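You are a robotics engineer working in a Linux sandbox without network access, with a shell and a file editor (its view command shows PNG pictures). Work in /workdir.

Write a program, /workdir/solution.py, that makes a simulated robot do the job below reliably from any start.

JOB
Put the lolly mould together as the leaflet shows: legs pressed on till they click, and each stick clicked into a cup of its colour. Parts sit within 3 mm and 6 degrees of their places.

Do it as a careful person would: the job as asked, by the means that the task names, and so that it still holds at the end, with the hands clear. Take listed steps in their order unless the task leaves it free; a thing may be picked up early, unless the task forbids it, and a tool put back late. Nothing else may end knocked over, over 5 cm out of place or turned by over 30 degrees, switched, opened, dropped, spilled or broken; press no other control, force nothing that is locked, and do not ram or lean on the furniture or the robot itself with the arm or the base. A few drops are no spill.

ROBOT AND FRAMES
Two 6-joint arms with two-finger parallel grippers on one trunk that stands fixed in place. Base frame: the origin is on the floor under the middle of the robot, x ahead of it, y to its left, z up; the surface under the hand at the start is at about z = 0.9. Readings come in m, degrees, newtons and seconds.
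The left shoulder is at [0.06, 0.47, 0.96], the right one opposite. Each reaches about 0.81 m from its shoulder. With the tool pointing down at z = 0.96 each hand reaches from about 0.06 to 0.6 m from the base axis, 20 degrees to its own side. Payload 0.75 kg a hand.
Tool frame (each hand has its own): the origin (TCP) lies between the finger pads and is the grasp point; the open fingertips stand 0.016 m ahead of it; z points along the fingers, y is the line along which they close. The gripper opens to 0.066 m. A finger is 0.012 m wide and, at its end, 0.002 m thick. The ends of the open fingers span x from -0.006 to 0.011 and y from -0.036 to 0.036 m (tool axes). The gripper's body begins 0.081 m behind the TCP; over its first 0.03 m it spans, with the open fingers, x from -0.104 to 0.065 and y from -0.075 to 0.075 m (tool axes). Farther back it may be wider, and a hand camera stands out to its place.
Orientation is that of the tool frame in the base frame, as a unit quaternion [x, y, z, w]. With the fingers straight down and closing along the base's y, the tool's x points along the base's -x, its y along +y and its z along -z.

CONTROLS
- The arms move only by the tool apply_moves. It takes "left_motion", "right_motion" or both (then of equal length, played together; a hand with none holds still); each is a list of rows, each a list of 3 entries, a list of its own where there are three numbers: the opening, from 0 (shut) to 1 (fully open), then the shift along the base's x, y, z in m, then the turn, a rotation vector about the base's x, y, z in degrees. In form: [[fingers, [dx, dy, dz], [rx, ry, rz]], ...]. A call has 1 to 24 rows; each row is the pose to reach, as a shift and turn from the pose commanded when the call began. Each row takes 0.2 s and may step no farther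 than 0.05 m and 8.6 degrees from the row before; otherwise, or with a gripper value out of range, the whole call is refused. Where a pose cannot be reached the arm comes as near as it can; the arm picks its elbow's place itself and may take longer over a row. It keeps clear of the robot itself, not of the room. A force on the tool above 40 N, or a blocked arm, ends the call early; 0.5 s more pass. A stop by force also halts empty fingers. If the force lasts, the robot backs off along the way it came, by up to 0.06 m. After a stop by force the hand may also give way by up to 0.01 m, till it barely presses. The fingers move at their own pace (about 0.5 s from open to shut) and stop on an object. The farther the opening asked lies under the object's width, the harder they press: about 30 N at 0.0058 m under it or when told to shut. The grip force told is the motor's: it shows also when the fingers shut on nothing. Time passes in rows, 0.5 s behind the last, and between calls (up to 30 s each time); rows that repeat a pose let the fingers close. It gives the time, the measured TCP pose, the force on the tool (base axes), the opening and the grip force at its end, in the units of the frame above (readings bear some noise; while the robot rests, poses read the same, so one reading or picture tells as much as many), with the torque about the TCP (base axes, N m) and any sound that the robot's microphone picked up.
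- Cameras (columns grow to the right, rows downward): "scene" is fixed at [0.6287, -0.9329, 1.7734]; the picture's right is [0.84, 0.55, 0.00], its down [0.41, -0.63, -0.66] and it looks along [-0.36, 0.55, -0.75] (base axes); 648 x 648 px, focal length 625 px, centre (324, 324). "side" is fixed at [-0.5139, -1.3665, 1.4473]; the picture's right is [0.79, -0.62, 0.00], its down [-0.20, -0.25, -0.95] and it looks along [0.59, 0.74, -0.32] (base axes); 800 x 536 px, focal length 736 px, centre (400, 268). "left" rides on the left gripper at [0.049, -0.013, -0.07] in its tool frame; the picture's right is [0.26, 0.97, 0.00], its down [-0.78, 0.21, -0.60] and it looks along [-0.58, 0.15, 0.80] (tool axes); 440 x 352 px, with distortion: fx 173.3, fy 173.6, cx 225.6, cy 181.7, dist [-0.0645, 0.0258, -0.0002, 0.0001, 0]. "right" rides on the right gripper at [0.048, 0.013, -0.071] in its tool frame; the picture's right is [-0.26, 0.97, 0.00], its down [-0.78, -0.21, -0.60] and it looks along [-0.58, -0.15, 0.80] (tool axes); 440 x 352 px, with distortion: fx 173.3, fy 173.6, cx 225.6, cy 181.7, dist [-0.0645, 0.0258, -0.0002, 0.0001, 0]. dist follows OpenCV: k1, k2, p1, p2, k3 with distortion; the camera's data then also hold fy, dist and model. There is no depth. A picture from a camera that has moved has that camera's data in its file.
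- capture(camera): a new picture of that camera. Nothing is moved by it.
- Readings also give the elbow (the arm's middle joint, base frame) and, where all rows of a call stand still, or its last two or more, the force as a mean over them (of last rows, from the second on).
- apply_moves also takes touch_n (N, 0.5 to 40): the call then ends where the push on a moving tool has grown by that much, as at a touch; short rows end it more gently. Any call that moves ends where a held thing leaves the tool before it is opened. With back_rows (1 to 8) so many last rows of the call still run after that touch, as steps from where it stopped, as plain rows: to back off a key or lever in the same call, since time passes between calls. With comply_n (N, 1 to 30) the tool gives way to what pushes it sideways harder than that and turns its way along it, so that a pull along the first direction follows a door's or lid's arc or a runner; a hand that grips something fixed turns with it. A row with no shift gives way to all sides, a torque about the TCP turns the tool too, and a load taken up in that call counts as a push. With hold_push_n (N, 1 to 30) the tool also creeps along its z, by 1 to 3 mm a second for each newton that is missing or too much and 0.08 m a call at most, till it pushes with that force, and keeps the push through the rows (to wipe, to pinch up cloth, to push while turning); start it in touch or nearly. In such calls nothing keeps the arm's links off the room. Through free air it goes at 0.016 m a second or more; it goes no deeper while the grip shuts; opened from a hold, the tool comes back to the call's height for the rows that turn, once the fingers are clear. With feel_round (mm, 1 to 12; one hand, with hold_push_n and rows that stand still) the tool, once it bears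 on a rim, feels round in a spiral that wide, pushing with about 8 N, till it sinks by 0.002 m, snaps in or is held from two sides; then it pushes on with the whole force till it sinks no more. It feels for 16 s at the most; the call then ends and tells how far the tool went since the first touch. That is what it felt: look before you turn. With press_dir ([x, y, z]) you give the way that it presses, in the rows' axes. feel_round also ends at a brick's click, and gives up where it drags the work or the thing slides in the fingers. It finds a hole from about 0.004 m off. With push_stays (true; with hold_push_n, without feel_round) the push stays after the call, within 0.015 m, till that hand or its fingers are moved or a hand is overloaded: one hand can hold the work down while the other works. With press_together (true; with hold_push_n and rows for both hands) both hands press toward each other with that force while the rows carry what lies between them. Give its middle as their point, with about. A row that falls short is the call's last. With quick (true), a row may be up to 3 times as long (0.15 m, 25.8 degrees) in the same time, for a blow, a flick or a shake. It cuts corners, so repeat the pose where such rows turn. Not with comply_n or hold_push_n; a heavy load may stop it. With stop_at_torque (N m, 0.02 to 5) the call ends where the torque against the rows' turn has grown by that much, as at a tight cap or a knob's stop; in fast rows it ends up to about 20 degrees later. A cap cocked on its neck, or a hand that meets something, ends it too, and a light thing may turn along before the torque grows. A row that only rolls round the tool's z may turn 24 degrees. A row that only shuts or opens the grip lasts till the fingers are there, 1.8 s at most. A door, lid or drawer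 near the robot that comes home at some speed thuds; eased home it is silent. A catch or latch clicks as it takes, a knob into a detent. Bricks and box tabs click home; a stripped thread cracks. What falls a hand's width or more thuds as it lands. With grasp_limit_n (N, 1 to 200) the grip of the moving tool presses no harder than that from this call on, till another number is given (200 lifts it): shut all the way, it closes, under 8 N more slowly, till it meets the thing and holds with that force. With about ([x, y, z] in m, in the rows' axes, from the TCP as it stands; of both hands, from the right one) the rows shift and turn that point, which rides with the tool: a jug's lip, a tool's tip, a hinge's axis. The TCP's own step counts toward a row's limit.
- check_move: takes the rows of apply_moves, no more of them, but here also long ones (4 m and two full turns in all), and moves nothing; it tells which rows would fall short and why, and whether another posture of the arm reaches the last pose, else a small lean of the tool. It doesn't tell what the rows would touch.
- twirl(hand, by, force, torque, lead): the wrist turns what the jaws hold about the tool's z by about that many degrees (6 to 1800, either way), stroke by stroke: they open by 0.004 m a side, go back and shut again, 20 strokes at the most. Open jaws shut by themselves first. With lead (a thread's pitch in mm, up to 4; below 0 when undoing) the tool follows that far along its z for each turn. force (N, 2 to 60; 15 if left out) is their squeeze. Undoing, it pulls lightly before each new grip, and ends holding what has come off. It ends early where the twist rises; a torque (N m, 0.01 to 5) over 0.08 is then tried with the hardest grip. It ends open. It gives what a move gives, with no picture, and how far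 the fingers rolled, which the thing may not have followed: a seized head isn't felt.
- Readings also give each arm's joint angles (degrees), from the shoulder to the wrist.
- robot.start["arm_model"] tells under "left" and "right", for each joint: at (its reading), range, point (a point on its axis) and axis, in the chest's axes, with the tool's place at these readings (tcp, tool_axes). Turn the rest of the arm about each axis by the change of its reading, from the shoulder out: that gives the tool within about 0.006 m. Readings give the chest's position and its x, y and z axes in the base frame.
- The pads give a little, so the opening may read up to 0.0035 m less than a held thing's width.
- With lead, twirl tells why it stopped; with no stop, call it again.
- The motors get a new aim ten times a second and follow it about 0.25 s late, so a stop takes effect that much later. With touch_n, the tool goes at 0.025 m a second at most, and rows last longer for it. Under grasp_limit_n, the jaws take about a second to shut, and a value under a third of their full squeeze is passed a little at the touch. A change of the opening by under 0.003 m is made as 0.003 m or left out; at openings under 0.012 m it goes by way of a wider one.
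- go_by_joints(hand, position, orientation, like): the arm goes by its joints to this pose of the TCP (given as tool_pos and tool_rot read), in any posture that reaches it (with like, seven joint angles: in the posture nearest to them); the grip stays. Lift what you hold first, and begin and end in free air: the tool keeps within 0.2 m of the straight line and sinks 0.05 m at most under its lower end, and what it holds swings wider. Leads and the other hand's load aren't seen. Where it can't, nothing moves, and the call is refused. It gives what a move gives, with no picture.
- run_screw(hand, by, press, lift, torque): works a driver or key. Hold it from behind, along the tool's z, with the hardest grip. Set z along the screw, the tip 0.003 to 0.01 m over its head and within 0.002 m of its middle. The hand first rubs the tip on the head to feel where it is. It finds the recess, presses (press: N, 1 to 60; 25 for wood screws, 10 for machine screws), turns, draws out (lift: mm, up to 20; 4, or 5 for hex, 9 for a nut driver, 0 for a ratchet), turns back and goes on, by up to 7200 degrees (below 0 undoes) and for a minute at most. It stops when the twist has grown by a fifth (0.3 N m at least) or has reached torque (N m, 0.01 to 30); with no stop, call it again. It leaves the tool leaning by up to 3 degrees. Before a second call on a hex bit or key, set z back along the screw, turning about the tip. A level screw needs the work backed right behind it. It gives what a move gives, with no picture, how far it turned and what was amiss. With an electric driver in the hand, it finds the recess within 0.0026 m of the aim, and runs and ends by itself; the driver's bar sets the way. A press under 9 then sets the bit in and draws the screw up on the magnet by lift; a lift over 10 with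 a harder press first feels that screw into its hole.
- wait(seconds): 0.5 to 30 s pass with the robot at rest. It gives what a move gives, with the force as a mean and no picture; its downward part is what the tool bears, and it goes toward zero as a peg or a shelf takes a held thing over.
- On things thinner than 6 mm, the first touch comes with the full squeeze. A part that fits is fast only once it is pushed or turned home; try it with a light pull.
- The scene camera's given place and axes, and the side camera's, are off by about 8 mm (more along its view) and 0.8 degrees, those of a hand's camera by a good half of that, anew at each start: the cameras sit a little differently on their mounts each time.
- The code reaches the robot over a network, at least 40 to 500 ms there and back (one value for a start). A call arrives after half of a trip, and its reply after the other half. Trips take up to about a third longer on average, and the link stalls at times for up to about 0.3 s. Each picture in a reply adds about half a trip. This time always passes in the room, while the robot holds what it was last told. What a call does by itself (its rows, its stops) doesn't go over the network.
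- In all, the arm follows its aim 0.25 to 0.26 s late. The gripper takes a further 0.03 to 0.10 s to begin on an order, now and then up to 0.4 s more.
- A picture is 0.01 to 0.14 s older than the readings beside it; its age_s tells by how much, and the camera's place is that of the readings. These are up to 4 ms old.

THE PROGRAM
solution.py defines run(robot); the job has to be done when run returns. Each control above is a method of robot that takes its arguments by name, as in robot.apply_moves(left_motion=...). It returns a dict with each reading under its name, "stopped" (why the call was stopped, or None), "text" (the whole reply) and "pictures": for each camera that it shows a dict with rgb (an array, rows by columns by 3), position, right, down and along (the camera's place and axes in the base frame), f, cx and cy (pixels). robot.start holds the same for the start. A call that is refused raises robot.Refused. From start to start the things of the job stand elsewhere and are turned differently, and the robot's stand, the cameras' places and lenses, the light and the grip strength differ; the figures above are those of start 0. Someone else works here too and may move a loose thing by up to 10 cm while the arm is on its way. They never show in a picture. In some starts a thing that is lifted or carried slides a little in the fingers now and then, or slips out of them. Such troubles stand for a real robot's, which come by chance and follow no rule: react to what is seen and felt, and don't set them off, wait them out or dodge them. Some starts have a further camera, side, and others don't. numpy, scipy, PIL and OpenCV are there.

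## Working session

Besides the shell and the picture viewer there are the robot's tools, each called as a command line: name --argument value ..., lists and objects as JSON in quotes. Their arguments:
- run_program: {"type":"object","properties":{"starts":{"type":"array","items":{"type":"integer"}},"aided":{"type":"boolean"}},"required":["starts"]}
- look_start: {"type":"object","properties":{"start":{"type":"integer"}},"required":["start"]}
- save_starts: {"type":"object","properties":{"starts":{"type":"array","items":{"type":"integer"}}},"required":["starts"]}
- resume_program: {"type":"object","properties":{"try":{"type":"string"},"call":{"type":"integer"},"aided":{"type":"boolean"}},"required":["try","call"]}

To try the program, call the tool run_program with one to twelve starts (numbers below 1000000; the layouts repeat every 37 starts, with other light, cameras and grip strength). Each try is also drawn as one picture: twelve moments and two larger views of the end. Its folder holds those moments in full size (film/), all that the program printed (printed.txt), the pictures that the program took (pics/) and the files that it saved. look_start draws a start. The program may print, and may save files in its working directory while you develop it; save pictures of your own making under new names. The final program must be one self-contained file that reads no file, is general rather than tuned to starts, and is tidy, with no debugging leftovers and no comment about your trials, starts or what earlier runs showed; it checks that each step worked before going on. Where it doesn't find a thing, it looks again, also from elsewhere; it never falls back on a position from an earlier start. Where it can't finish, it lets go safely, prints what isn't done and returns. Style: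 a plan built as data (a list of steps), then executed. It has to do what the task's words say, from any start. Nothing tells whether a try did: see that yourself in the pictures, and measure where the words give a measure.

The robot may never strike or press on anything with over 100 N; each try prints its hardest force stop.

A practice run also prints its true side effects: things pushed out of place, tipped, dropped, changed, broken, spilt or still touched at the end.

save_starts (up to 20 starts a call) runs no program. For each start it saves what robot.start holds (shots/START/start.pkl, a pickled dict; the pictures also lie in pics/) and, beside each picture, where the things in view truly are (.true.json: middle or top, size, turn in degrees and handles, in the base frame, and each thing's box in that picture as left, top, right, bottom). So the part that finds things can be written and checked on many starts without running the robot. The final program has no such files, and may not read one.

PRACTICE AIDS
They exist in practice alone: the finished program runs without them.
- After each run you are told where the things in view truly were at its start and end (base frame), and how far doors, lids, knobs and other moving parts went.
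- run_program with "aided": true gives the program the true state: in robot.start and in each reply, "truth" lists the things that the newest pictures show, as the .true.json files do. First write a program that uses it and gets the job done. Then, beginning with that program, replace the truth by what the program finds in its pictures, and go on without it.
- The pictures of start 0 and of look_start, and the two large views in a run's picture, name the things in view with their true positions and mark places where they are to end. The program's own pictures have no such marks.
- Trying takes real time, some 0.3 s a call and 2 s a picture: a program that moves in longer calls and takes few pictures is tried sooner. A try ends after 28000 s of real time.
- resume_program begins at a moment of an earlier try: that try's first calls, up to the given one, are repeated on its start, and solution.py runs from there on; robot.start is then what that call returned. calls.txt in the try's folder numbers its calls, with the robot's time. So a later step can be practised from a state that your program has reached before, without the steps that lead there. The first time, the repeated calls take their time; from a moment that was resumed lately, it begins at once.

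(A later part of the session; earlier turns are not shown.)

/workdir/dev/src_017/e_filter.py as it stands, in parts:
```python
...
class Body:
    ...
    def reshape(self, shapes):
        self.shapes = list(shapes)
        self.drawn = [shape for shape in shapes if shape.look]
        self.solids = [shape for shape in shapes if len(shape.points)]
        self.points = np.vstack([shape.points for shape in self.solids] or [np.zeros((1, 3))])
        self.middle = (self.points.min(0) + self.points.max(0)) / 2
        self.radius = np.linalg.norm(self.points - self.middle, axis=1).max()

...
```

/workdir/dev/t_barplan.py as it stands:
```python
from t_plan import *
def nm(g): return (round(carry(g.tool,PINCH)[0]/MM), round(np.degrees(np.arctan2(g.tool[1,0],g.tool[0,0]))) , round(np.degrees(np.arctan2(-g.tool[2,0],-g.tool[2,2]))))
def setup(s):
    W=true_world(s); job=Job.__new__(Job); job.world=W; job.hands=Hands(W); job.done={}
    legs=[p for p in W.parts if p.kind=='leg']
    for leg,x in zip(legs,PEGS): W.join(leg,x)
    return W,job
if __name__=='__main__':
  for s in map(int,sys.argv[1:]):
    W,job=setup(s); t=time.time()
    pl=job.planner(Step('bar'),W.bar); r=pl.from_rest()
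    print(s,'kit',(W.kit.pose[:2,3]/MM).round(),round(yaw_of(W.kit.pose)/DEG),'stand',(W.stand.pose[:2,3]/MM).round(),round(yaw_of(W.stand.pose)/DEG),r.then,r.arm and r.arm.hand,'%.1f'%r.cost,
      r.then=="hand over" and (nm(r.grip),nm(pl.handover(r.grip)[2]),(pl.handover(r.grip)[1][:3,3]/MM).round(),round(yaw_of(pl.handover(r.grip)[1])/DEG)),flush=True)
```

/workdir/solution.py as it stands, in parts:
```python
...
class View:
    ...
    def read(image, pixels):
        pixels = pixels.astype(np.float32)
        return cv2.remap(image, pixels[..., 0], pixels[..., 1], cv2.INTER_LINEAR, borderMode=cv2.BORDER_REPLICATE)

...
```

```bash
cd /workdir/dev; cat t_seats.py | head -30; ls ../runs/023_start210 ../runs/023_start210/film; cmp ../solution.py ../runs/023_start210/solution.py && echo same
```

```text
from t_barplan import *
ORD={'RL':(110,66,22,-22,-66,-110),'IN':(-110,110,-66,66,-22,22),'L1':(-110,110,66,22,-22,-66),'LR':(-110,-66,-22,22,66,110)}
names=sys.argv[1].split(',')
for s in map(int,sys.argv[2:]):
    for nm in names:
        W,job=setup(s); z=spread(0,0); W.bar.put(W.stand,at(z=.0855),z); W.seated.add(W.bar); out=[]
        for kind in ('cup','stick'):
            res={}
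            for x in ORD[nm]:
                col=(COLOURS*2)[CUP_HOLES.index(x)]
                st=Step(kind,x,col); p=next(p for p in W.parts if p.kind==kind and p.colour==col and p not in W.seated)
                pl=job.planner(st,p); c=sorted(pl.seat_costs.values()); res[x]=('%2.0f/%d'%(c[0],len(c)) if c else ' -/0')
                p.put(*job.support(st),z); W.seated.add(p); job.done[kind,x]=p
            out+=[res[x] for x in CUP_HOLES]+['|']
        print('%2d %s %s'%(s,nm,' '.join(out)),flush=True)
../runs/023_start210:
calls.txt
film
film.png
pics
printed.txt
solution.py

../runs/023_start210/film:
00_0s.png
01_43s.png
02_74s.png
03_112s.png
04_143s.png
05_178s.png
06_233s.png
07_294s.png
08_366s.png
09_504s.png
10_670s.png
11_786s.png
same
```

View /workdir/runs/023_start210/film.png

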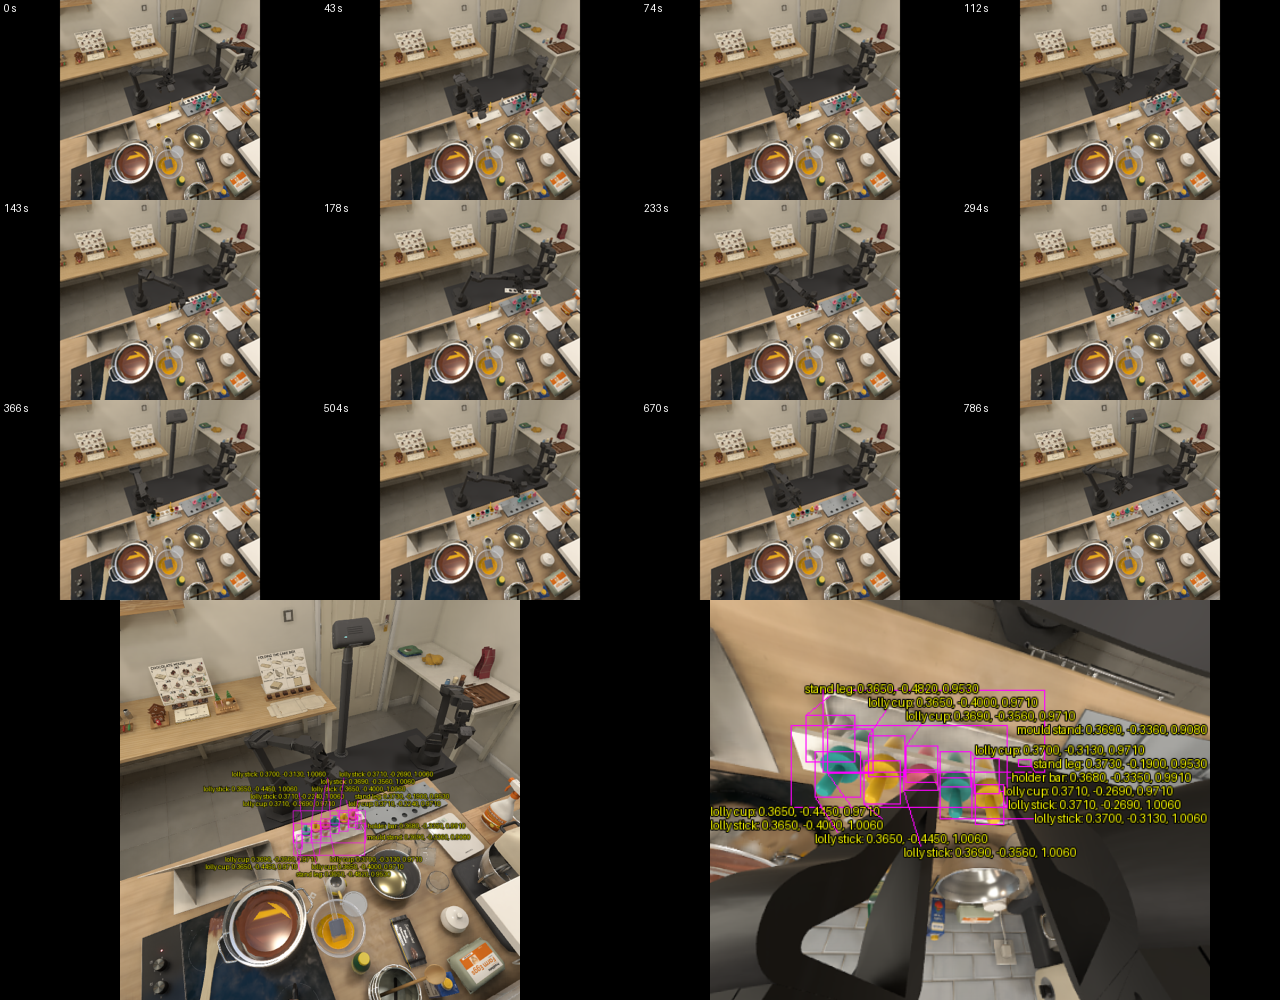

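```bash
cd /workdir/dev; cat > t_meas.py <<'E'
import numpy as np,sys
# start: stand, bar, 6 cups, 2 legs (x,-y in mm); the sticks' x,y equal their cups'
D={200:"376 175 376 174 377 194 378 106 377 151 378 63 377 239 375 282 376 29 375 321",
201:"420 245 421 245 421 266 422 178 421 222 422 135 421 310 420 357 421 99 419 391",
202:"423 177 423 177 423 199 426 111 425 155 429 68 420 242 418 287 430 31 415 323",
203:"390 313 389 314 390 335 387 247 388 292 386 202 391 379 393 424 386 167 393 459",
204:"340 214 340 214 341 235 341 149 340 192 341 103 341 280 340 325 339 68 341 360",
205:"390 297 390 297 391 319 391 231 390 274 391 187 389 363 391 406 391 151 389 443",
206:"431 218 431 217 432 240 428 151 431 194 427 107 433 282 434 327 427 72 434 364",
207:"395 276 395 275 398 298 390 210 394 254 386 165 402 340 406 384 383 130 408 421",
208:"445 304 446 304 445 324 453 237 449 282 456 193 441 369 436 413 458 159 433 450",
209:"470 284 469 283 469 305 470 217 471 261 472 173 468 350 467 393 473 138 466 430",
210:"369 336 368 335 371 224 371 269 370 313 369 356 365 400 365 445 373 190 365 482",
211:"365 222 366 221 366 242 371 154 367 198 373 110 362 287 359 331 375 76 356 368"}
for s,t in D.items():
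    P=np.array(t.split(),float).reshape(-1,2); st,bar,cups,legs=P[0],P[1],P[2:8],P[8:]
    u=legs[1]-legs[0]; u/=np.linalg.norm(u); cups=cups[np.argsort(cups[:,1])]
    H=np.outer([-110,-66,-22,22,66,110],u)
    print(s,'legs %.1f bar %.1f cups-to-bar %.1f cups-to-stand %.1f'%(np.linalg.norm(legs-st-np.outer([-146,146],u),axis=1).max(),np.linalg.norm(bar-st),np.linalg.norm(cups-bar-H,axis=1).max(),np.linalg.norm(cups-st-H,axis=1).max()))
E
python3 t_meas.py; python3 - <<'E'
import cv2,glob,numpy as np
ims=[]
for d in sorted(glob.glob('/workdir/runs/023_*')):
    ims.append(cv2.resize(cv2.imread(d+'/film.png')[600:1000,710:1210],(400,320)))
cv2.imwrite('/workdir/v/a.png',np.vstack([np.hstack(ims[i:i+4]) for i in (0,4,8)]))
E
```

```text
200 legs 0.5 bar 1.0 cups-to-bar 2.7 cups-to-stand 3.5
201 legs 0.0 bar 1.0 cups-to-bar 2.0 cups-to-stand 2.1
202 legs 0.5 bar 0.0 cups-to-bar 1.1 cups-to-stand 1.1
203 legs 0.5 bar 1.4 cups-to-bar 2.1 cups-to-stand 1.8
204 legs 0.0 bar 0.0 cups-to-bar 2.0 cups-to-stand 2.0
205 legs 0.0 bar 0.0 cups-to-bar 2.0 cups-to-stand 2.0
206 legs 0.5 bar 1.0 cups-to-bar 1.4 cups-to-stand 2.1
207 legs 0.7 bar 1.0 cups-to-bar 1.7 cups-to-stand 2.2
208 legs 0.7 bar 1.0 cups-to-bar 2.1 cups-to-stand 2.7
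209 legs 0.5 bar 1.4 cups-to-bar 1.5 cups-to-stand 1.9
210 legs 0.1 bar 1.4 cups-to-bar 1.9 cups-to-stand 3.0
211 legs 0.6 bar 1.4 cups-to-bar 1.7 cups-to-stand 3.1
```

View /workdir/v/a.png

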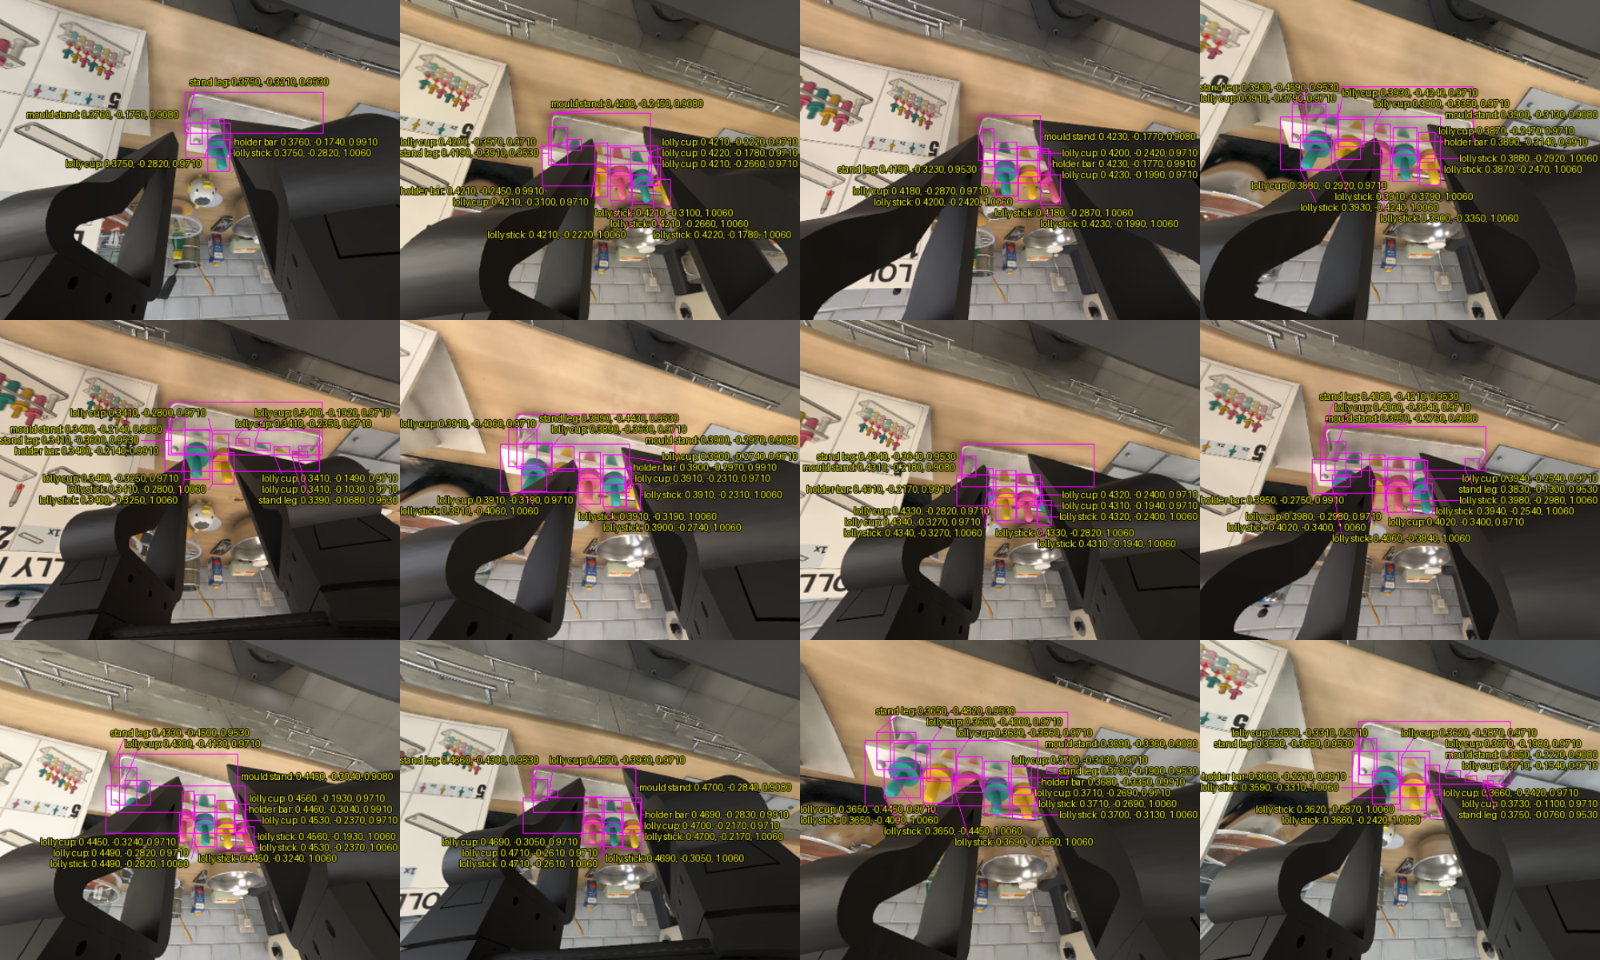

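run_program --starts '[212,213,214,215,216,217,218,219,220,221,222,223]' --aided false

```text
start 212: the program ran to its end; ended at 1019 s after 375 calls; force stops 0; side effects: none; picture: runs/024_start212/film.png
truly, at the start (base frame, m): mould stand middle [0.38, -0.207, 0.908], turned -87.0 degrees; holder bar middle [0.306, 0.22, 0.919], turned -90.0 degrees; lolly cup middle [0.482, 0.186, 0.939], turned -5.0 degrees; lolly cup middle [0.427, 0.07, 0.943], turned -90.0 degrees; lolly cup middle [0.427, 0.37, 0.943], turned -90.0 degrees; lolly cup middle [0.427, 0.19, 0.943], turned -90.0 degrees; lolly cup middle [0.427, 0.31, 0.943], turned -90.0 degrees; lolly cup middle [0.427, 0.13, 0.943], turned -90.0 degrees; stand leg middle [0.303, 0.411, 0.955], turned -90.0 degrees; stand leg middle [0.303, 0.029, 0.955], turned -90.0 degrees; lolly stick middle [0.367, 0.13, 0.951], turned -90.0 degrees; lolly stick middle [0.367, 0.31, 0.951], turned -90.0 degrees; lolly stick middle [0.367, 0.19, 0.951], turned -90.0 degrees; lolly stick middle [0.367, 0.37, 0.951], turned -90.0 degrees; lolly stick middle [0.26, -0.189, 0.92], turned -101.0 degrees; lolly stick middle [0.367, 0.25, 0.951], turned -90.0 degrees
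truly, at the end (base frame, m): mould stand middle [0.382, -0.203, 0.908], turned -88.0 degrees; holder bar middle [0.383, -0.202, 0.991], turned -88.0 degrees; lolly cup middle [0.378, -0.092, 0.971], turned -48.0 degrees; lolly cup middle [0.381, -0.136, 0.971], turned -86.0 degrees; lolly cup middle [0.383, -0.179, 0.971], turned -119.0 degrees; lolly cup middle [0.384, -0.224, 0.971], turned -89.0 degrees; lolly cup middle [0.386, -0.267, 0.971], turned -101.0 degrees; lolly cup middle [0.388, -0.311, 0.971], turned -149.0 degrees; stand leg middle [0.377, -0.057, 0.953], turned -103.0 degrees; stand leg middle [0.388, -0.349, 0.953], turned 137.0 degrees; lolly stick middle [0.378, -0.092, 1.006], turned -93.0 degrees; lolly stick middle [0.386, -0.267, 1.006], turned 111.0 degrees; lolly stick middle [0.388, -0.311, 1.006], turned -104.0 degrees; lolly stick middle [0.384, -0.224, 1.006], turned -103.0 degrees; lolly stick middle [0.381, -0.136, 1.006], turned 142.0 degrees; lolly stick middle [0.383, -0.179, 1.006], turned 138.0 degrees
The mould is put together.

start 213: the program ran to its end; ended at 910 s after 374 calls; force stops 0; side effects: none; picture: runs/024_start213/film.png
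truly, at the start (base frame, m): mould stand middle [0.382, -0.24, 0.908], turned -93.0 degrees; holder bar middle [0.297, 0.181, 0.919], turned -88.0 degrees; lolly cup middle [0.417, 0.215, 0.943], turned -88.0 degrees; lolly cup middle [0.489, 0.163, 0.939], turned 1.0 degrees; lolly cup middle [0.413, 0.335, 0.943], turned -88.0 degrees; lolly cup middle [0.419, 0.155, 0.943], turned -88.0 degrees; lolly cup middle [0.415, 0.275, 0.943], turned -88.0 degrees; lolly cup middle [0.421, 0.096, 0.943], turned -88.0 degrees; stand leg middle [0.287, 0.372, 0.955], turned -88.0 degrees; stand leg middle [0.3, -0.01, 0.955], turned -88.0 degrees; lolly stick middle [0.361, 0.093, 0.951], turned -88.0 degrees; lolly stick middle [0.355, 0.273, 0.951], turned -88.0 degrees; lolly stick middle [0.359, 0.153, 0.951], turned -88.0 degrees; lolly stick middle [0.353, 0.333, 0.951], turned -88.0 degrees; lolly stick middle [0.272, -0.098, 0.921], turned 129.0 degrees; lolly stick middle [0.357, 0.213, 0.951], turned -88.0 degrees
truly, at the end (base frame, m): mould stand middle [0.385, -0.24, 0.908], turned -93.0 degrees; holder bar middle [0.385, -0.24, 0.991], turned -93.0 degrees; lolly cup middle [0.386, -0.262, 0.971], turned -109.0 degrees; lolly cup middle [0.39, -0.173, 0.971], turned -18.0 degrees; lolly cup middle [0.387, -0.217, 0.971], turned -124.0 degrees; lolly cup middle [0.392, -0.13, 0.971], turned -91.0 degrees; lolly cup middle [0.383, -0.306, 0.971], turned -78.0 degrees; lolly cup middle [0.38, -0.349, 0.971], turned -138.0 degrees; stand leg middle [0.393, -0.095, 0.953], turned -93.0 degrees; stand leg middle [0.377, -0.386, 0.953], turned 115.0 degrees; lolly stick middle [0.392, -0.13, 1.006], turned -108.0 degrees; lolly stick middle [0.383, -0.306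, 1.006], turned 133.0 degrees; lolly stick middle [0.38, -0.349, 1.006], turned -123.0 degrees; lolly stick middle [0.386, -0.262, 1.006], turned -108.0 degrees; lolly stick middle [0.39, -0.173, 1.006], turned 31.0 degrees; lolly stick middle [0.387, -0.217, 1.006], turned 133.0 degrees
The mould is put together.

start 214: the program ran to its end; ended at 868 s after 345 calls; force stops 0; side effects: none; picture: runs/024_start214/film.png
truly, at the start (base frame, m): mould stand middle [0.394, -0.332, 0.908], turned -106.0 degrees; holder bar middle [0.356, 0.12, 0.919], turned -90.0 degrees; lolly cup middle [0.477, 0.15, 0.943], turned -90.0 degrees; lolly cup middle [0.438, -0.112, 0.939], turned -136.0 degrees; lolly cup middle [0.477, 0.27, 0.943], turned -90.0 degrees; lolly cup middle [0.477, 0.09, 0.943], turned -90.0 degrees; lolly cup middle [0.477, 0.21, 0.943], turned -90.0 degrees; lolly cup middle [0.477, 0.03, 0.943], turned -90.0 degrees; stand leg middle [0.353, 0.311, 0.955], turned -90.0 degrees; stand leg middle [0.353, -0.071, 0.955], turned -90.0 degrees; lolly stick middle [0.533, 0.117, 0.921], turned 100.0 degrees; lolly stick middle [0.417, 0.21, 0.951], turned -90.0 degrees; lolly stick middle [0.417, 0.09, 0.951], turned -90.0 degrees; lolly stick middle [0.417, 0.27, 0.951], turned -90.0 degrees; lolly stick middle [0.415, 0.028, 0.952], turned -105.0 degrees; lolly stick middle [0.417, 0.15, 0.951], turned -90.0 degrees
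truly, at the end (base frame, m): mould stand middle [0.392, -0.331, 0.908], turned -107.0 degrees; holder bar middle [0.392, -0.33, 0.991], turned -107.0 degrees; lolly cup middle [0.387, -0.351, 0.971], turned -137.0 degrees; lolly cup middle [0.411, -0.267, 0.971], turned -154.0 degrees; lolly cup middle [0.399, -0.309, 0.971], turned -138.0 degrees; lolly cup middle [0.425, -0.226, 0.971], turned -137.0 degrees; lolly cup middle [0.375, -0.393, 0.971], turned -121.0 degrees; lolly cup middle [0.361, -0.435, 0.971], turned -151.0 degrees; stand leg middle [0.434, -0.191, 0.953], turned -91.0 degrees; stand leg middle [0.35, -0.471, 0.953], turned -135.0 degrees; lolly stick middle [0.425, -0.226, 1.006], turned 75.0 degrees; lolly stick middle [0.375, -0.393, 1.006], turned 134.0 degrees; lolly stick middle [0.361, -0.435, 1.006], turned -106.0 degrees; lolly stick middle [0.387, -0.351, 1.006], turned -121.0 degrees; lolly stick middle [0.411, -0.267, 1.006], turned -138.0 degrees; lolly stick middle [0.399, -0.309, 1.006], turned -121.0 degrees
The mould is put together.

start 215: the program ran to its end; ended at 873 s after 392 calls; force stops 0; side effects: none; picture: runs/024_start215/film.png
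truly, at the start (base frame, m): mould stand middle [0.305, -0.172, 0.908], turned 93.0 degrees; holder bar middle [0.298, 0.226, 0.919], turned -89.0 degrees; lolly cup middle [0.419, 0.257, 0.943], turned -89.0 degrees; lolly cup middle [0.403, -0.068, 0.939], turned -143.0 degrees; lolly cup middle [0.417, 0.377, 0.943], turned -89.0 degrees; lolly cup middle [0.42, 0.197, 0.943], turned -89.0 degrees; lolly cup middle [0.418, 0.317, 0.943], turned -89.0 degrees; lolly cup middle [0.42, 0.137, 0.943], turned -89.0 degrees; stand leg middle [0.293, 0.417, 0.955], turned -89.0 degrees; stand leg middle [0.298, 0.035, 0.955], turned -89.0 degrees; lolly stick middle [0.36, 0.137, 0.951], turned -89.0 degrees; lolly stick middle [0.358, 0.317, 0.951], turned -89.0 degrees; lolly stick middle [0.36, 0.197, 0.951], turned -89.0 degrees; lolly stick middle [0.357, 0.377, 0.951], turned -89.0 degrees; lolly stick middle [0.361, 0.077, 0.951], turned -89.0 degrees; lolly stick middle [0.479, 0.207, 0.921], turned -90.0 degrees
truly, at the end (base frame, m): mould stand middle [0.307, -0.17, 0.908], turned 92.0 degrees; holder bar middle [0.307, -0.17, 0.991], turned -88.0 degrees; lolly cup middle [0.308, -0.19, 0.971], turned -106.0 degrees; lolly cup middle [0.305, -0.103, 0.971], turned -141.0 degrees; lolly cup middle [0.305, -0.148, 0.971], turned -132.0 degrees; lolly cup middle [0.302, -0.06, 0.971], turned -96.0 degrees; lolly cup middle [0.31, -0.235, 0.971], turned -132.0 degrees; lolly cup middle [0.31, -0.28, 0.971], turned -140.0 degrees; stand leg middle [0.301, -0.024, 0.953], turned -88.0 degrees; stand leg middle [0.313, -0.315, 0.953], turned -101.0 degrees; lolly stick middle [0.302, -0.06, 1.006], turned -88.0 degrees; lolly stick middle [0.31, -0.235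, 1.006], turned 107.0 degrees; lolly stick middle [0.31, -0.28, 1.006], turned -118.0 degrees; lolly stick middle [0.308, -0.19, 1.006], turned -102.0 degrees; lolly stick middle [0.305, -0.103, 1.006], turned -58.0 degrees; lolly stick middle [0.305, -0.148, 1.006], turned 94.0 degrees
The mould is put together.

start 216: the program ran to its end; ended at 799 s after 362 calls; force stops 0; side effects: none; picture: runs/024_start216/film.png
truly, at the start (base frame, m): mould stand middle [0.377, -0.332, 0.908], turned -90.0 degrees; holder bar middle [0.287, 0.14, 0.919], turned -91.0 degrees; lolly cup middle [0.48, 0.108, 0.939], turned 106.0 degrees; lolly cup middle [0.405, -0.013, 0.943], turned -91.0 degrees; lolly cup middle [0.411, 0.287, 0.943], turned -91.0 degrees; lolly cup middle [0.408, 0.107, 0.943], turned -91.0 degrees; lolly cup middle [0.41, 0.227, 0.943], turned -91.0 degrees; lolly cup middle [0.28, -0.115, 0.939], turned -165.0 degrees; stand leg middle [0.288, 0.331, 0.955], turned -91.0 degrees; stand leg middle [0.28, -0.051, 0.955], turned -91.0 degrees; lolly stick middle [0.346, 0.049, 0.951], turned -91.0 degrees; lolly stick middle [0.35, 0.229, 0.951], turned -91.0 degrees; lolly stick middle [0.348, 0.109, 0.951], turned -91.0 degrees; lolly stick middle [0.351, 0.289, 0.951], turned -91.0 degrees; lolly stick middle [0.345, -0.011, 0.951], turned -91.0 degrees; lolly stick middle [0.349, 0.169, 0.951], turned -91.0 degrees
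truly, at the end (base frame, m): mould stand middle [0.377, -0.325, 0.908], turned -91.0 degrees; holder bar middle [0.378, -0.324, 0.991], turned -91.0 degrees; lolly cup middle [0.378, -0.214, 0.971], turned 44.0 degrees; lolly cup middle [0.378, -0.258, 0.971], turned -89.0 degrees; lolly cup middle [0.377, -0.301, 0.971], turned -89.0 degrees; lolly cup middle [0.378, -0.346, 0.971], turned -79.0 degrees; lolly cup middle [0.377, -0.39, 0.971], turned -134.0 degrees; lolly cup middle [0.377, -0.433, 0.971], turned 134.0 degrees; stand leg middle [0.379, -0.179, 0.953], turned 178.0 degrees; stand leg middle [0.375, -0.471, 0.953], turned -151.0 degrees; lolly stick middle [0.378, -0.214, 1.006], turned -105.0 degrees; lolly stick middle [0.377, -0.39, 1.006], turned 150.0 degrees; lolly stick middle [0.377, -0.433, 1.006], turned -151.0 degrees; lolly stick middle [0.378, -0.346, 1.006], turned -107.0 degrees; lolly stick middle [0.378, -0.258, 1.006], turned -120.0 degrees; lolly stick middle [0.377, -0.301, 1.006], turned -121.0 degrees
The mould is put together.

start 217: the program ran to its end; ended at 1018 s after 427 calls; force stops 0; side effects: none; picture: runs/024_start217/film.png
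truly, at the start (base frame, m): mould stand middle [0.536, -0.145, 0.908], turned -88.0 degrees; holder bar middle [0.456, 0.27, 0.919], turned -90.0 degrees; lolly cup middle [0.577, 0.3, 0.943], turned -90.0 degrees; lolly cup middle [0.577, 0.12, 0.943], turned -90.0 degrees; lolly cup middle [0.577, 0.42, 0.943], turned -90.0 degrees; lolly cup middle [0.577, 0.24, 0.943], turned -90.0 degrees; lolly cup middle [0.577, 0.36, 0.943], turned -90.0 degrees; lolly cup middle [0.577, 0.18, 0.943], turned -90.0 degrees; stand leg middle [0.453, 0.461, 0.955], turned -90.0 degrees; stand leg middle [0.453, 0.079, 0.955], turned -90.0 degrees; lolly stick middle [0.517, 0.18, 0.951], turned -90.0 degrees; lolly stick middle [0.517, 0.36, 0.951], turned -90.0 degrees; lolly stick middle [0.517, 0.24, 0.951], turned -90.0 degrees; lolly stick middle [0.517, 0.42, 0.951], turned -90.0 degrees; lolly stick middle [0.422, -0.031, 0.92], turned -176.0 degrees; lolly stick middle [0.517, 0.3, 0.951], turned -90.0 degrees
truly, at the end (base frame, m): mould stand middle [0.535, -0.143, 0.908], turned -88.0 degrees; holder bar middle [0.536, -0.142, 0.991], turned -88.0 degrees; lolly cup middle [0.538, -0.163, 0.971], turned -117.0 degrees; lolly cup middle [0.534, -0.075, 0.971], turned -130.0 degrees; lolly cup middle [0.536, -0.119, 0.971], turned -148.0 degrees; lolly cup middle [0.531, -0.032, 0.971], turned -131.0 degrees; lolly cup middle [0.539, -0.207, 0.971], turned -133.0 degrees; lolly cup middle [0.541, -0.251, 0.971], turned -149.0 degrees; stand leg middle [0.529, 0.003, 0.953], turned -104.0 degrees; stand leg middle [0.541, -0.288, 0.953], turned 152.0 degrees; lolly stick middle [0.531, -0.032, 1.006], turned 108.0 degrees; lolly stick middle [0.539, -0.207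, 1.006], turned -163.0 degrees; lolly stick middle [0.541, -0.251, 1.006], turned 78.0 degrees; lolly stick middle [0.538, -0.163, 1.006], turned -118.0 degrees; lolly stick middle [0.534, -0.075, 1.006], turned 62.0 degrees; lolly stick middle [0.536, -0.119, 1.006], turned 48.0 degrees
pink cup at -110 mm: the pink cup is not seen in the fingers
The mould is put together.

start 218: the program ran to its end; ended at 803 s after 350 calls; force stops 0; side effects: none; picture: runs/024_start218/film.png
truly, at the start (base frame, m): mould stand middle [0.371, -0.291, 0.908], turned -89.0 degrees; holder bar middle [0.293, 0.128, 0.919], turned -93.0 degrees; lolly cup middle [0.488, 0.106, 0.939], turned 179.0 degrees; lolly cup middle [0.405, -0.029, 0.943], turned -93.0 degrees; lolly cup middle [0.422, 0.271, 0.943], turned -93.0 degrees; lolly cup middle [0.412, 0.091, 0.943], turned -93.0 degrees; lolly cup middle [0.419, 0.211, 0.943], turned -93.0 degrees; lolly cup middle [0.283, -0.146, 0.939], turned -168.0 degrees; stand leg middle [0.301, 0.319, 0.955], turned -93.0 degrees; stand leg middle [0.279, -0.062, 0.955], turned -93.0 degrees; lolly stick middle [0.349, 0.035, 0.951], turned -93.0 degrees; lolly stick middle [0.359, 0.214, 0.951], turned -93.0 degrees; lolly stick middle [0.352, 0.095, 0.951], turned -93.0 degrees; lolly stick middle [0.363, 0.274, 0.951], turned -93.0 degrees; lolly stick middle [0.255, -0.341, 0.92], turned -85.0 degrees; lolly stick middle [0.356, 0.154, 0.951], turned -93.0 degrees
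truly, at the end (base frame, m): mould stand middle [0.377, -0.291, 0.908], turned -88.0 degrees; holder bar middle [0.376, -0.292, 0.991], turned -88.0 degrees; lolly cup middle [0.378, -0.313, 0.971], turned 167.0 degrees; lolly cup middle [0.374, -0.225, 0.971], turned -86.0 degrees; lolly cup middle [0.375, -0.27, 0.971], turned -134.0 degrees; lolly cup middle [0.374, -0.182, 0.971], turned -114.0 degrees; lolly cup middle [0.38, -0.357, 0.971], turned -151.0 degrees; lolly cup middle [0.381, -0.401, 0.971], turned 150.0 degrees; stand leg middle [0.372, -0.146, 0.953], turned 165.0 degrees; stand leg middle [0.381, -0.437, 0.953], turned 137.0 degrees; lolly stick middle [0.374, -0.182, 1.006], turned -102.0 degrees; lolly stick middle [0.38, -0.357, 1.006], turned 152.0 degrees; lolly stick middle [0.381, -0.401, 1.006], turned -148.0 degrees; lolly stick middle [0.378, -0.313, 1.006], turned -103.0 degrees; lolly stick middle [0.374, -0.225, 1.006], turned -129.0 degrees; lolly stick middle [0.375, -0.27, 1.006], turned -133.0 degrees
yellow stick at -66 mm: the yellow stick is not where it was
The mould is put together.

start 219: the program ran to its end; ended at 922 s after 361 calls; force stops 0; side effects: none; picture: runs/024_start219/film.png
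truly, at the start (base frame, m): mould stand middle [0.419, -0.191, 0.908], turned -94.0 degrees; holder bar middle [0.356, 0.22, 0.919], turned -90.0 degrees; lolly cup middle [0.477, 0.25, 0.943], turned -90.0 degrees; lolly cup middle [0.477, 0.07, 0.943], turned -90.0 degrees; lolly cup middle [0.477, 0.37, 0.943], turned -90.0 degrees; lolly cup middle [0.31, -0.134, 0.939], turned -164.0 degrees; lolly cup middle [0.477, 0.31, 0.943], turned -90.0 degrees; lolly cup middle [0.528, 0.19, 0.939], turned -49.0 degrees; stand leg middle [0.353, 0.411, 0.955], turned -90.0 degrees; stand leg middle [0.353, 0.029, 0.955], turned -90.0 degrees; lolly stick middle [0.417, 0.13, 0.951], turned -90.0 degrees; lolly stick middle [0.417, 0.31, 0.951], turned -90.0 degrees; lolly stick middle [0.417, 0.19, 0.951], turned -90.0 degrees; lolly stick middle [0.417, 0.37, 0.951], turned -90.0 degrees; lolly stick middle [0.417, 0.07, 0.951], turned -90.0 degrees; lolly stick middle [0.417, 0.25, 0.951], turned -90.0 degrees
truly, at the end (base frame, m): mould stand middle [0.418, -0.193, 0.908], turned -94.0 degrees; holder bar middle [0.419, -0.192, 0.991], turned -95.0 degrees; lolly cup middle [0.418, -0.213, 0.971], turned -124.0 degrees; lolly cup middle [0.424, -0.125, 0.971], turned -141.0 degrees; lolly cup middle [0.422, -0.171, 0.971], turned -109.0 degrees; lolly cup middle [0.428, -0.081, 0.971], turned -179.0 degrees; lolly cup middle [0.415, -0.257, 0.971], turned -155.0 degrees; lolly cup middle [0.411, -0.301, 0.971], turned -117.0 degrees; stand leg middle [0.43, -0.047, 0.953], turned -109.0 degrees; stand leg middle [0.407, -0.338, 0.953], turned 139.0 degrees; lolly stick middle [0.428, -0.081, 1.006], turned -109.0 degrees; lolly stick middle [0.415, -0.257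, 1.006], turned 85.0 degrees; lolly stick middle [0.411, -0.301, 1.006], turned 129.0 degrees; lolly stick middle [0.418, -0.213, 1.006], turned -76.0 degrees; lolly stick middle [0.424, -0.125, 1.006], turned -94.0 degrees; lolly stick middle [0.422, -0.171, 1.006], turned 131.0 degrees
teal cup at -22 mm: the teal cup is not seen in the fingers
The mould is put together.

start 220: the program ran to its end; ended at 875 s after 355 calls; force stops 0; side effects: none; picture: runs/024_start220/film.png
truly, at the start (base frame, m): mould stand middle [0.366, -0.286, 0.908], turned -92.0 degrees; holder bar middle [0.306, 0.12, 0.919], turned -90.0 degrees; lolly cup middle [0.427, 0.15, 0.943], turned -90.0 degrees; lolly cup middle [0.427, -0.03, 0.943], turned -90.0 degrees; lolly cup middle [0.427, 0.27, 0.943], turned -90.0 degrees; lolly cup middle [0.427, 0.09, 0.943], turned -90.0 degrees; lolly cup middle [0.427, 0.21, 0.943], turned -90.0 degrees; lolly cup middle [0.484, 0.096, 0.939], turned -174.0 degrees; stand leg middle [0.303, 0.311, 0.955], turned -90.0 degrees; stand leg middle [0.303, -0.071, 0.955], turned -90.0 degrees; lolly stick middle [0.367, 0.03, 0.951], turned -90.0 degrees; lolly stick middle [0.367, 0.21, 0.951], turned -90.0 degrees; lolly stick middle [0.367, 0.09, 0.951], turned -90.0 degrees; lolly stick middle [0.367, 0.27, 0.951], turned -90.0 degrees; lolly stick middle [0.367, -0.03, 0.951], turned -90.0 degrees; lolly stick middle [0.367, 0.15, 0.951], turned -90.0 degrees
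truly, at the end (base frame, m): mould stand middle [0.367, -0.286, 0.908], turned -93.0 degrees; holder bar middle [0.367, -0.285, 0.991], turned -93.0 degrees; lolly cup middle [0.368, -0.306, 0.971], turned -111.0 degrees; lolly cup middle [0.371, -0.219, 0.971], turned -92.0 degrees; lolly cup middle [0.369, -0.262, 0.971], turned -122.0 degrees; lolly cup middle [0.373, -0.174, 0.971], turned -120.0 degrees; lolly cup middle [0.364, -0.35, 0.971], turned -108.0 degrees; lolly cup middle [0.363, -0.394, 0.971], turned 138.0 degrees; stand leg middle [0.374, -0.14, 0.953], turned -108.0 degrees; stand leg middle [0.36, -0.432, 0.953], turned 132.0 degrees; lolly stick middle [0.373, -0.174, 1.006], turned -107.0 degrees; lolly stick middle [0.364, -0.35, 1.006], turned 147.0 degrees; lolly stick middle [0.363, -0.394, 1.006], turned -138.0 degrees; lolly stick middle [0.368, -0.306, 1.006], turned -108.0 degrees; lolly stick middle [0.371, -0.219, 1.006], turned -109.0 degrees; lolly stick middle [0.369, -0.262, 1.006], turned -107.0 degrees
The mould is put together.

start 221: the program ran to its end; ended at 873 s after 403 calls; force stops 0; side effects: none; picture: runs/024_start221/film.png
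truly, at the start (base frame, m): mould stand middle [0.279, -0.224, 0.908], turned 91.0 degrees; holder bar middle [0.301, 0.229, 0.919], turned -90.0 degrees; lolly cup middle [0.488, 0.192, 0.939], turned -92.0 degrees; lolly cup middle [0.422, 0.079, 0.943], turned -90.0 degrees; lolly cup middle [0.421, 0.379, 0.943], turned -90.0 degrees; lolly cup middle [0.422, 0.199, 0.943], turned -90.0 degrees; lolly cup middle [0.422, 0.319, 0.943], turned -90.0 degrees; lolly cup middle [0.4, -0.027, 0.939], turned 112.0 degrees; stand leg middle [0.297, 0.42, 0.955], turned -90.0 degrees; stand leg middle [0.298, 0.038, 0.955], turned -90.0 degrees; lolly stick middle [0.362, 0.139, 0.951], turned -90.0 degrees; lolly stick middle [0.362, 0.319, 0.951], turned -90.0 degrees; lolly stick middle [0.362, 0.199, 0.951], turned -90.0 degrees; lolly stick middle [0.361, 0.379, 0.951], turned -90.0 degrees; lolly stick middle [0.428, -0.228, 0.92], turned 130.0 degrees; lolly stick middle [0.362, 0.259, 0.951], turned -90.0 degrees
truly, at the end (base frame, m): mould stand middle [0.279, -0.219, 0.908], turned 89.0 degrees; holder bar middle [0.279, -0.219, 0.991], turned -91.0 degrees; lolly cup middle [0.281, -0.11, 0.971], turned -122.0 degrees; lolly cup middle [0.28, -0.153, 0.971], turned -91.0 degrees; lolly cup middle [0.279, -0.196, 0.971], turned -137.0 degrees; lolly cup middle [0.279, -0.24, 0.971], turned -107.0 degrees; lolly cup middle [0.278, -0.284, 0.971], turned -152.0 degrees; lolly cup middle [0.276, -0.328, 0.971], turned 80.0 degrees; stand leg middle [0.28, -0.073, 0.953], turned -106.0 degrees; stand leg middle [0.277, -0.365, 0.953], turned -75.0 degrees; lolly stick middle [0.281, -0.11, 1.006], turned -90.0 degrees; lolly stick middle [0.278, -0.284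, 1.006], turned 104.0 degrees; lolly stick middle [0.276, -0.328, 1.006], turned -119.0 degrees; lolly stick middle [0.279, -0.24, 1.006], turned -61.0 degrees; lolly stick middle [0.28, -0.153, 1.006], turned -46.0 degrees; lolly stick middle [0.279, -0.196, 1.006], turned 134.0 degrees
The mould is put together.

start 222: the program ran to its end; ended at 787 s after 351 calls; force stops 0; side effects: none; picture: runs/024_start222/film.png
truly, at the start (base frame, m): mould stand middle [0.38, -0.247, 0.908], turned 93.0 degrees; holder bar middle [0.297, 0.175, 0.919], turned -88.0 degrees; lolly cup middle [0.417, 0.21, 0.943], turned -88.0 degrees; lolly cup middle [0.284, -0.1, 0.939], turned 20.0 degrees; lolly cup middle [0.412, 0.33, 0.943], turned -88.0 degrees; lolly cup middle [0.419, 0.15, 0.943], turned -88.0 degrees; lolly cup middle [0.415, 0.27, 0.943], turned -88.0 degrees; lolly cup middle [0.422, 0.09, 0.943], turned -88.0 degrees; stand leg middle [0.287, 0.366, 0.955], turned -88.0 degrees; stand leg middle [0.302, -0.016, 0.955], turned -88.0 degrees; lolly stick middle [0.362, 0.088, 0.951], turned -88.0 degrees; lolly stick middle [0.355, 0.267, 0.951], turned -88.0 degrees; lolly stick middle [0.359, 0.148, 0.951], turned -88.0 degrees; lolly stick middle [0.352, 0.327, 0.951], turned -88.0 degrees; lolly stick middle [0.269, -0.215, 0.92], turned 123.0 degrees; lolly stick middle [0.357, 0.208, 0.951], turned -88.0 degrees
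truly, at the end (base frame, m): mould stand middle [0.379, -0.244, 0.908], turned 93.0 degrees; holder bar middle [0.38, -0.245, 0.991], turned -87.0 degrees; lolly cup middle [0.382, -0.266, 0.971], turned -103.0 degrees; lolly cup middle [0.377, -0.179, 0.971], turned 11.0 degrees; lolly cup middle [0.379, -0.224, 0.971], turned -117.0 degrees; lolly cup middle [0.374, -0.134, 0.971], turned -85.0 degrees; lolly cup middle [0.385, -0.31, 0.971], turned -70.0 degrees; lolly cup middle [0.386, -0.355, 0.971], turned -147.0 degrees; stand leg middle [0.372, -0.099, 0.953], turned -176.0 degrees; stand leg middle [0.387, -0.39, 0.953], turned 138.0 degrees; lolly stick middle [0.374, -0.134, 1.006], turned -101.0 degrees; lolly stick middle [0.385, -0.31, 1.006], turned 153.0 degrees; lolly stick middle [0.386, -0.355, 1.006], turned -117.0 degrees; lolly stick middle [0.382, -0.266, 1.006], turned -102.0 degrees; lolly stick middle [0.377, -0.179, 1.006], turned -42.0 degrees; lolly stick middle [0.379, -0.224, 1.006], turned -117.0 degrees
The mould is put together.

start 223: the program ran to its end; ended at 946 s after 376 calls; force stops 0; side effects: none; picture: runs/024_start223/film.png
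truly, at the start (base frame, m): mould stand middle [0.47, -0.24, 0.908], turned -90.0 degrees; holder bar middle [0.393, 0.178, 0.919], turned -88.0 degrees; lolly cup middle [0.513, 0.212, 0.943], turned -88.0 degrees; lolly cup middle [0.518, 0.032, 0.943], turned -88.0 degrees; lolly cup middle [0.509, 0.332, 0.943], turned -88.0 degrees; lolly cup middle [0.514, 0.152, 0.943], turned -88.0 degrees; lolly cup middle [0.511, 0.272, 0.943], turned -88.0 degrees; lolly cup middle [0.516, 0.092, 0.943], turned -88.0 degrees; stand leg middle [0.384, 0.369, 0.955], turned -88.0 degrees; stand leg middle [0.396, -0.013, 0.955], turned -88.0 degrees; lolly stick middle [0.358, -0.111, 0.92], turned 61.0 degrees; lolly stick middle [0.451, 0.27, 0.951], turned -88.0 degrees; lolly stick middle [0.454, 0.15, 0.951], turned -88.0 degrees; lolly stick middle [0.449, 0.33, 0.951], turned -88.0 degrees; lolly stick middle [0.458, 0.03, 0.951], turned -88.0 degrees; lolly stick middle [0.453, 0.21, 0.951], turned -88.0 degrees
truly, at the end (base frame, m): mould stand middle [0.471, -0.238, 0.908], turned -90.0 degrees; holder bar middle [0.472, -0.237, 0.991], turned -90.0 degrees; lolly cup middle [0.473, -0.259, 0.971], turned -113.0 degrees; lolly cup middle [0.473, -0.171, 0.971], turned -89.0 degrees; lolly cup middle [0.472, -0.216, 0.971], turned -147.0 degrees; lolly cup middle [0.474, -0.127, 0.971], turned -125.0 degrees; lolly cup middle [0.472, -0.303, 0.971], turned -104.0 degrees; lolly cup middle [0.471, -0.347, 0.971], turned -165.0 degrees; stand leg middle [0.472, -0.092, 0.953], turned 151.0 degrees; stand leg middle [0.47, -0.384, 0.953], turned 150.0 degrees; lolly stick middle [0.474, -0.127, 1.006], turned 125.0 degrees; lolly stick middle [0.472,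 -0.303, 1.006], turned 104.0 degrees; lolly stick middle [0.471, -0.347, 1.006], turned -120.0 degrees; lolly stick middle [0.473, -0.259, 1.006], turned -106.0 degrees; lolly stick middle [0.473, -0.171, 1.006], turned -106.0 degrees; lolly stick middle [0.472, -0.216, 1.006], turned 104.0 degrees
The mould is put together.
```

```bash
cd /workdir; md5sum solution.py; wc -l solution.py; python3 -c "import ast;ast.parse(open('solution.py').read());print('parses')"; grep -nE "open\(|pickle|imread|imwrite|np\.load|np\.save|truth" solution.py; ls; ls dev | head -80; ls -d */ | head -30
```

```text
28f5a3e9cc81cb6c31a1accbdc8fc1d1  solution.py
2110 solution.py
parses
dev
pics
runs
shots
solution.py
start0
v
ba.py
ba2.py
ba3.py
ba_collect.py
brief.py
build.py
chaos.py
chaos2.py
cmp.py
e1.py
e2.py
e3.py
e4.py
exp1.py
exp2.py
explib.py
geo.py
grid.py
hook.py
lib.py
mock.py
mont.py
one.py
show.py
src
src_017
sub.py
t_bar.py
t_bar2.py
t_barplan.py
t_barplan2.py
t_ctl.py
t_ctl2.py
t_ctl3.py
t_ctl4.py
t_ctl5.py
t_ctl6.py
t_cup.py
t_d121.py
t_d121b.py
t_d47.py
t_d68.py
t_d69.py
t_edge.py
t_face.py
t_find.py
t_fing.py
t_fing2.py
t_fing3.py
t_fing4.py
t_held.py
t_hue.py
t_leaf.py
t_leg.py
t_lift.py
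t_loose.py
t_meas.py
t_mould.py
t_order.py
t_plan.py
t_play.py
t_push.py
t_rel.py
t_seats.py
t_sig.py
t_stick.py
t_stick2.py
t_stick3.py
t_survey.py
t_top.py
t_top2.py
t_world.py
dev/
pics/
runs/
shots/
start0/
v/
```

```bash
cd /workdir; for d in $(ls -d */ ); do echo "$d: $(ls $d | wc -l)"; done; find . -maxdepth 2 -name "*024*" | head -20
```

```text
dev/: 72
pics/: 0
runs/: 102
shots/: 37
start0/: 1
v/: 10
./runs/024_start212
./runs/024_start215
./runs/024_start222
./runs/024_start218
./runs/024_start216
./runs/024_start221
./runs/024_start220
./runs/024_start223
./runs/024_start214
./runs/024_start217
./runs/024_start219
./runs/024_start213
```

```bash
cd /workdir; ls runs/024_start212; cat dev/t_meas.py | head -60; for s in 212 213 214 215 216 217 218 219 220 221 222 223; do echo "== $s"; tail -n 2 runs/024_start$s/printed.txt; done
```

```text
calls.txt
film
film.png
pics
printed.txt
solution.py
import numpy as np,sys
# start: stand, bar, 6 cups, 2 legs (x,-y in mm); the sticks' x,y equal their cups'
D={200:"376 175 376 174 377 194 378 106 377 151 378 63 377 239 375 282 376 29 375 321",
201:"420 245 421 245 421 266 422 178 421 222 422 135 421 310 420 357 421 99 419 391",
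202:"423 177 423 177 423 199 426 111 425 155 429 68 420 242 418 287 430 31 415 323",
203:"390 313 389 314 390 335 387 247 388 292 386 202 391 379 393 424 386 167 393 459",
204:"340 214 340 214 341 235 341 149 340 192 341 103 341 280 340 325 339 68 341 360",
205:"390 297 390 297 391 319 391 231 390 274 391 187 389 363 391 406 391 151 389 443",
206:"431 218 431 217 432 240 428 151 431 194 427 107 433 282 434 327 427 72 434 364",
207:"395 276 395 275 398 298 390 210 394 254 386 165 402 340 406 384 383 130 408 421",
208:"445 304 446 304 445 324 453 237 449 282 456 193 441 369 436 413 458 159 433 450",
209:"470 284 469 283 469 305 470 217 471 261 472 173 468 350 467 393 473 138 466 430",
210:"369 336 368 335 371 224 371 269 370 313 369 356 365 400 365 445 373 190 365 482",
211:"365 222 366 221 366 242 371 154 367 198 373 110 362 287 359 331 375 76 356 368"}
for s,t in D.items():
    P=np.array(t.split(),float).reshape(-1,2); st,bar,cups,legs=P[0],P[1],P[2:8],P[8:]
    u=legs[1]-legs[0]; u/=np.linalg.norm(u); cups=cups[np.argsort(cups[:,1])]
    H=np.outer([-110,-66,-22,22,66,110],u)
    print(s,'legs %.1f bar %.1f cups-to-bar %.1f cups-to-stand %.1f'%(np.linalg.norm(legs-st-np.outer([-146,146],u),axis=1).max(),np.linalg.norm(bar-st),np.linalg.norm(cups-bar-H,axis=1).max(),np.linalg.norm(cups-st-H,axis=1).max()))
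== 212
The mould is put together.
== 213
The mould is put together.
== 214
The mould is put together.
== 215
The mould is put together.
== 216
The mould is put together.
== 217
pink cup at -110 mm: the pink cup is not seen in the fingers
The mould is put together.
== 218
yellow stick at -66 mm: the yellow stick is not where it was
The mould is put together.
== 219
teal cup at -22 mm: the teal cup is not seen in the fingers
The mould is put together.
== 220
The mould is put together.
== 221
The mould is put together.
== 222
The mould is put together.
== 223
The mould is put together.
```

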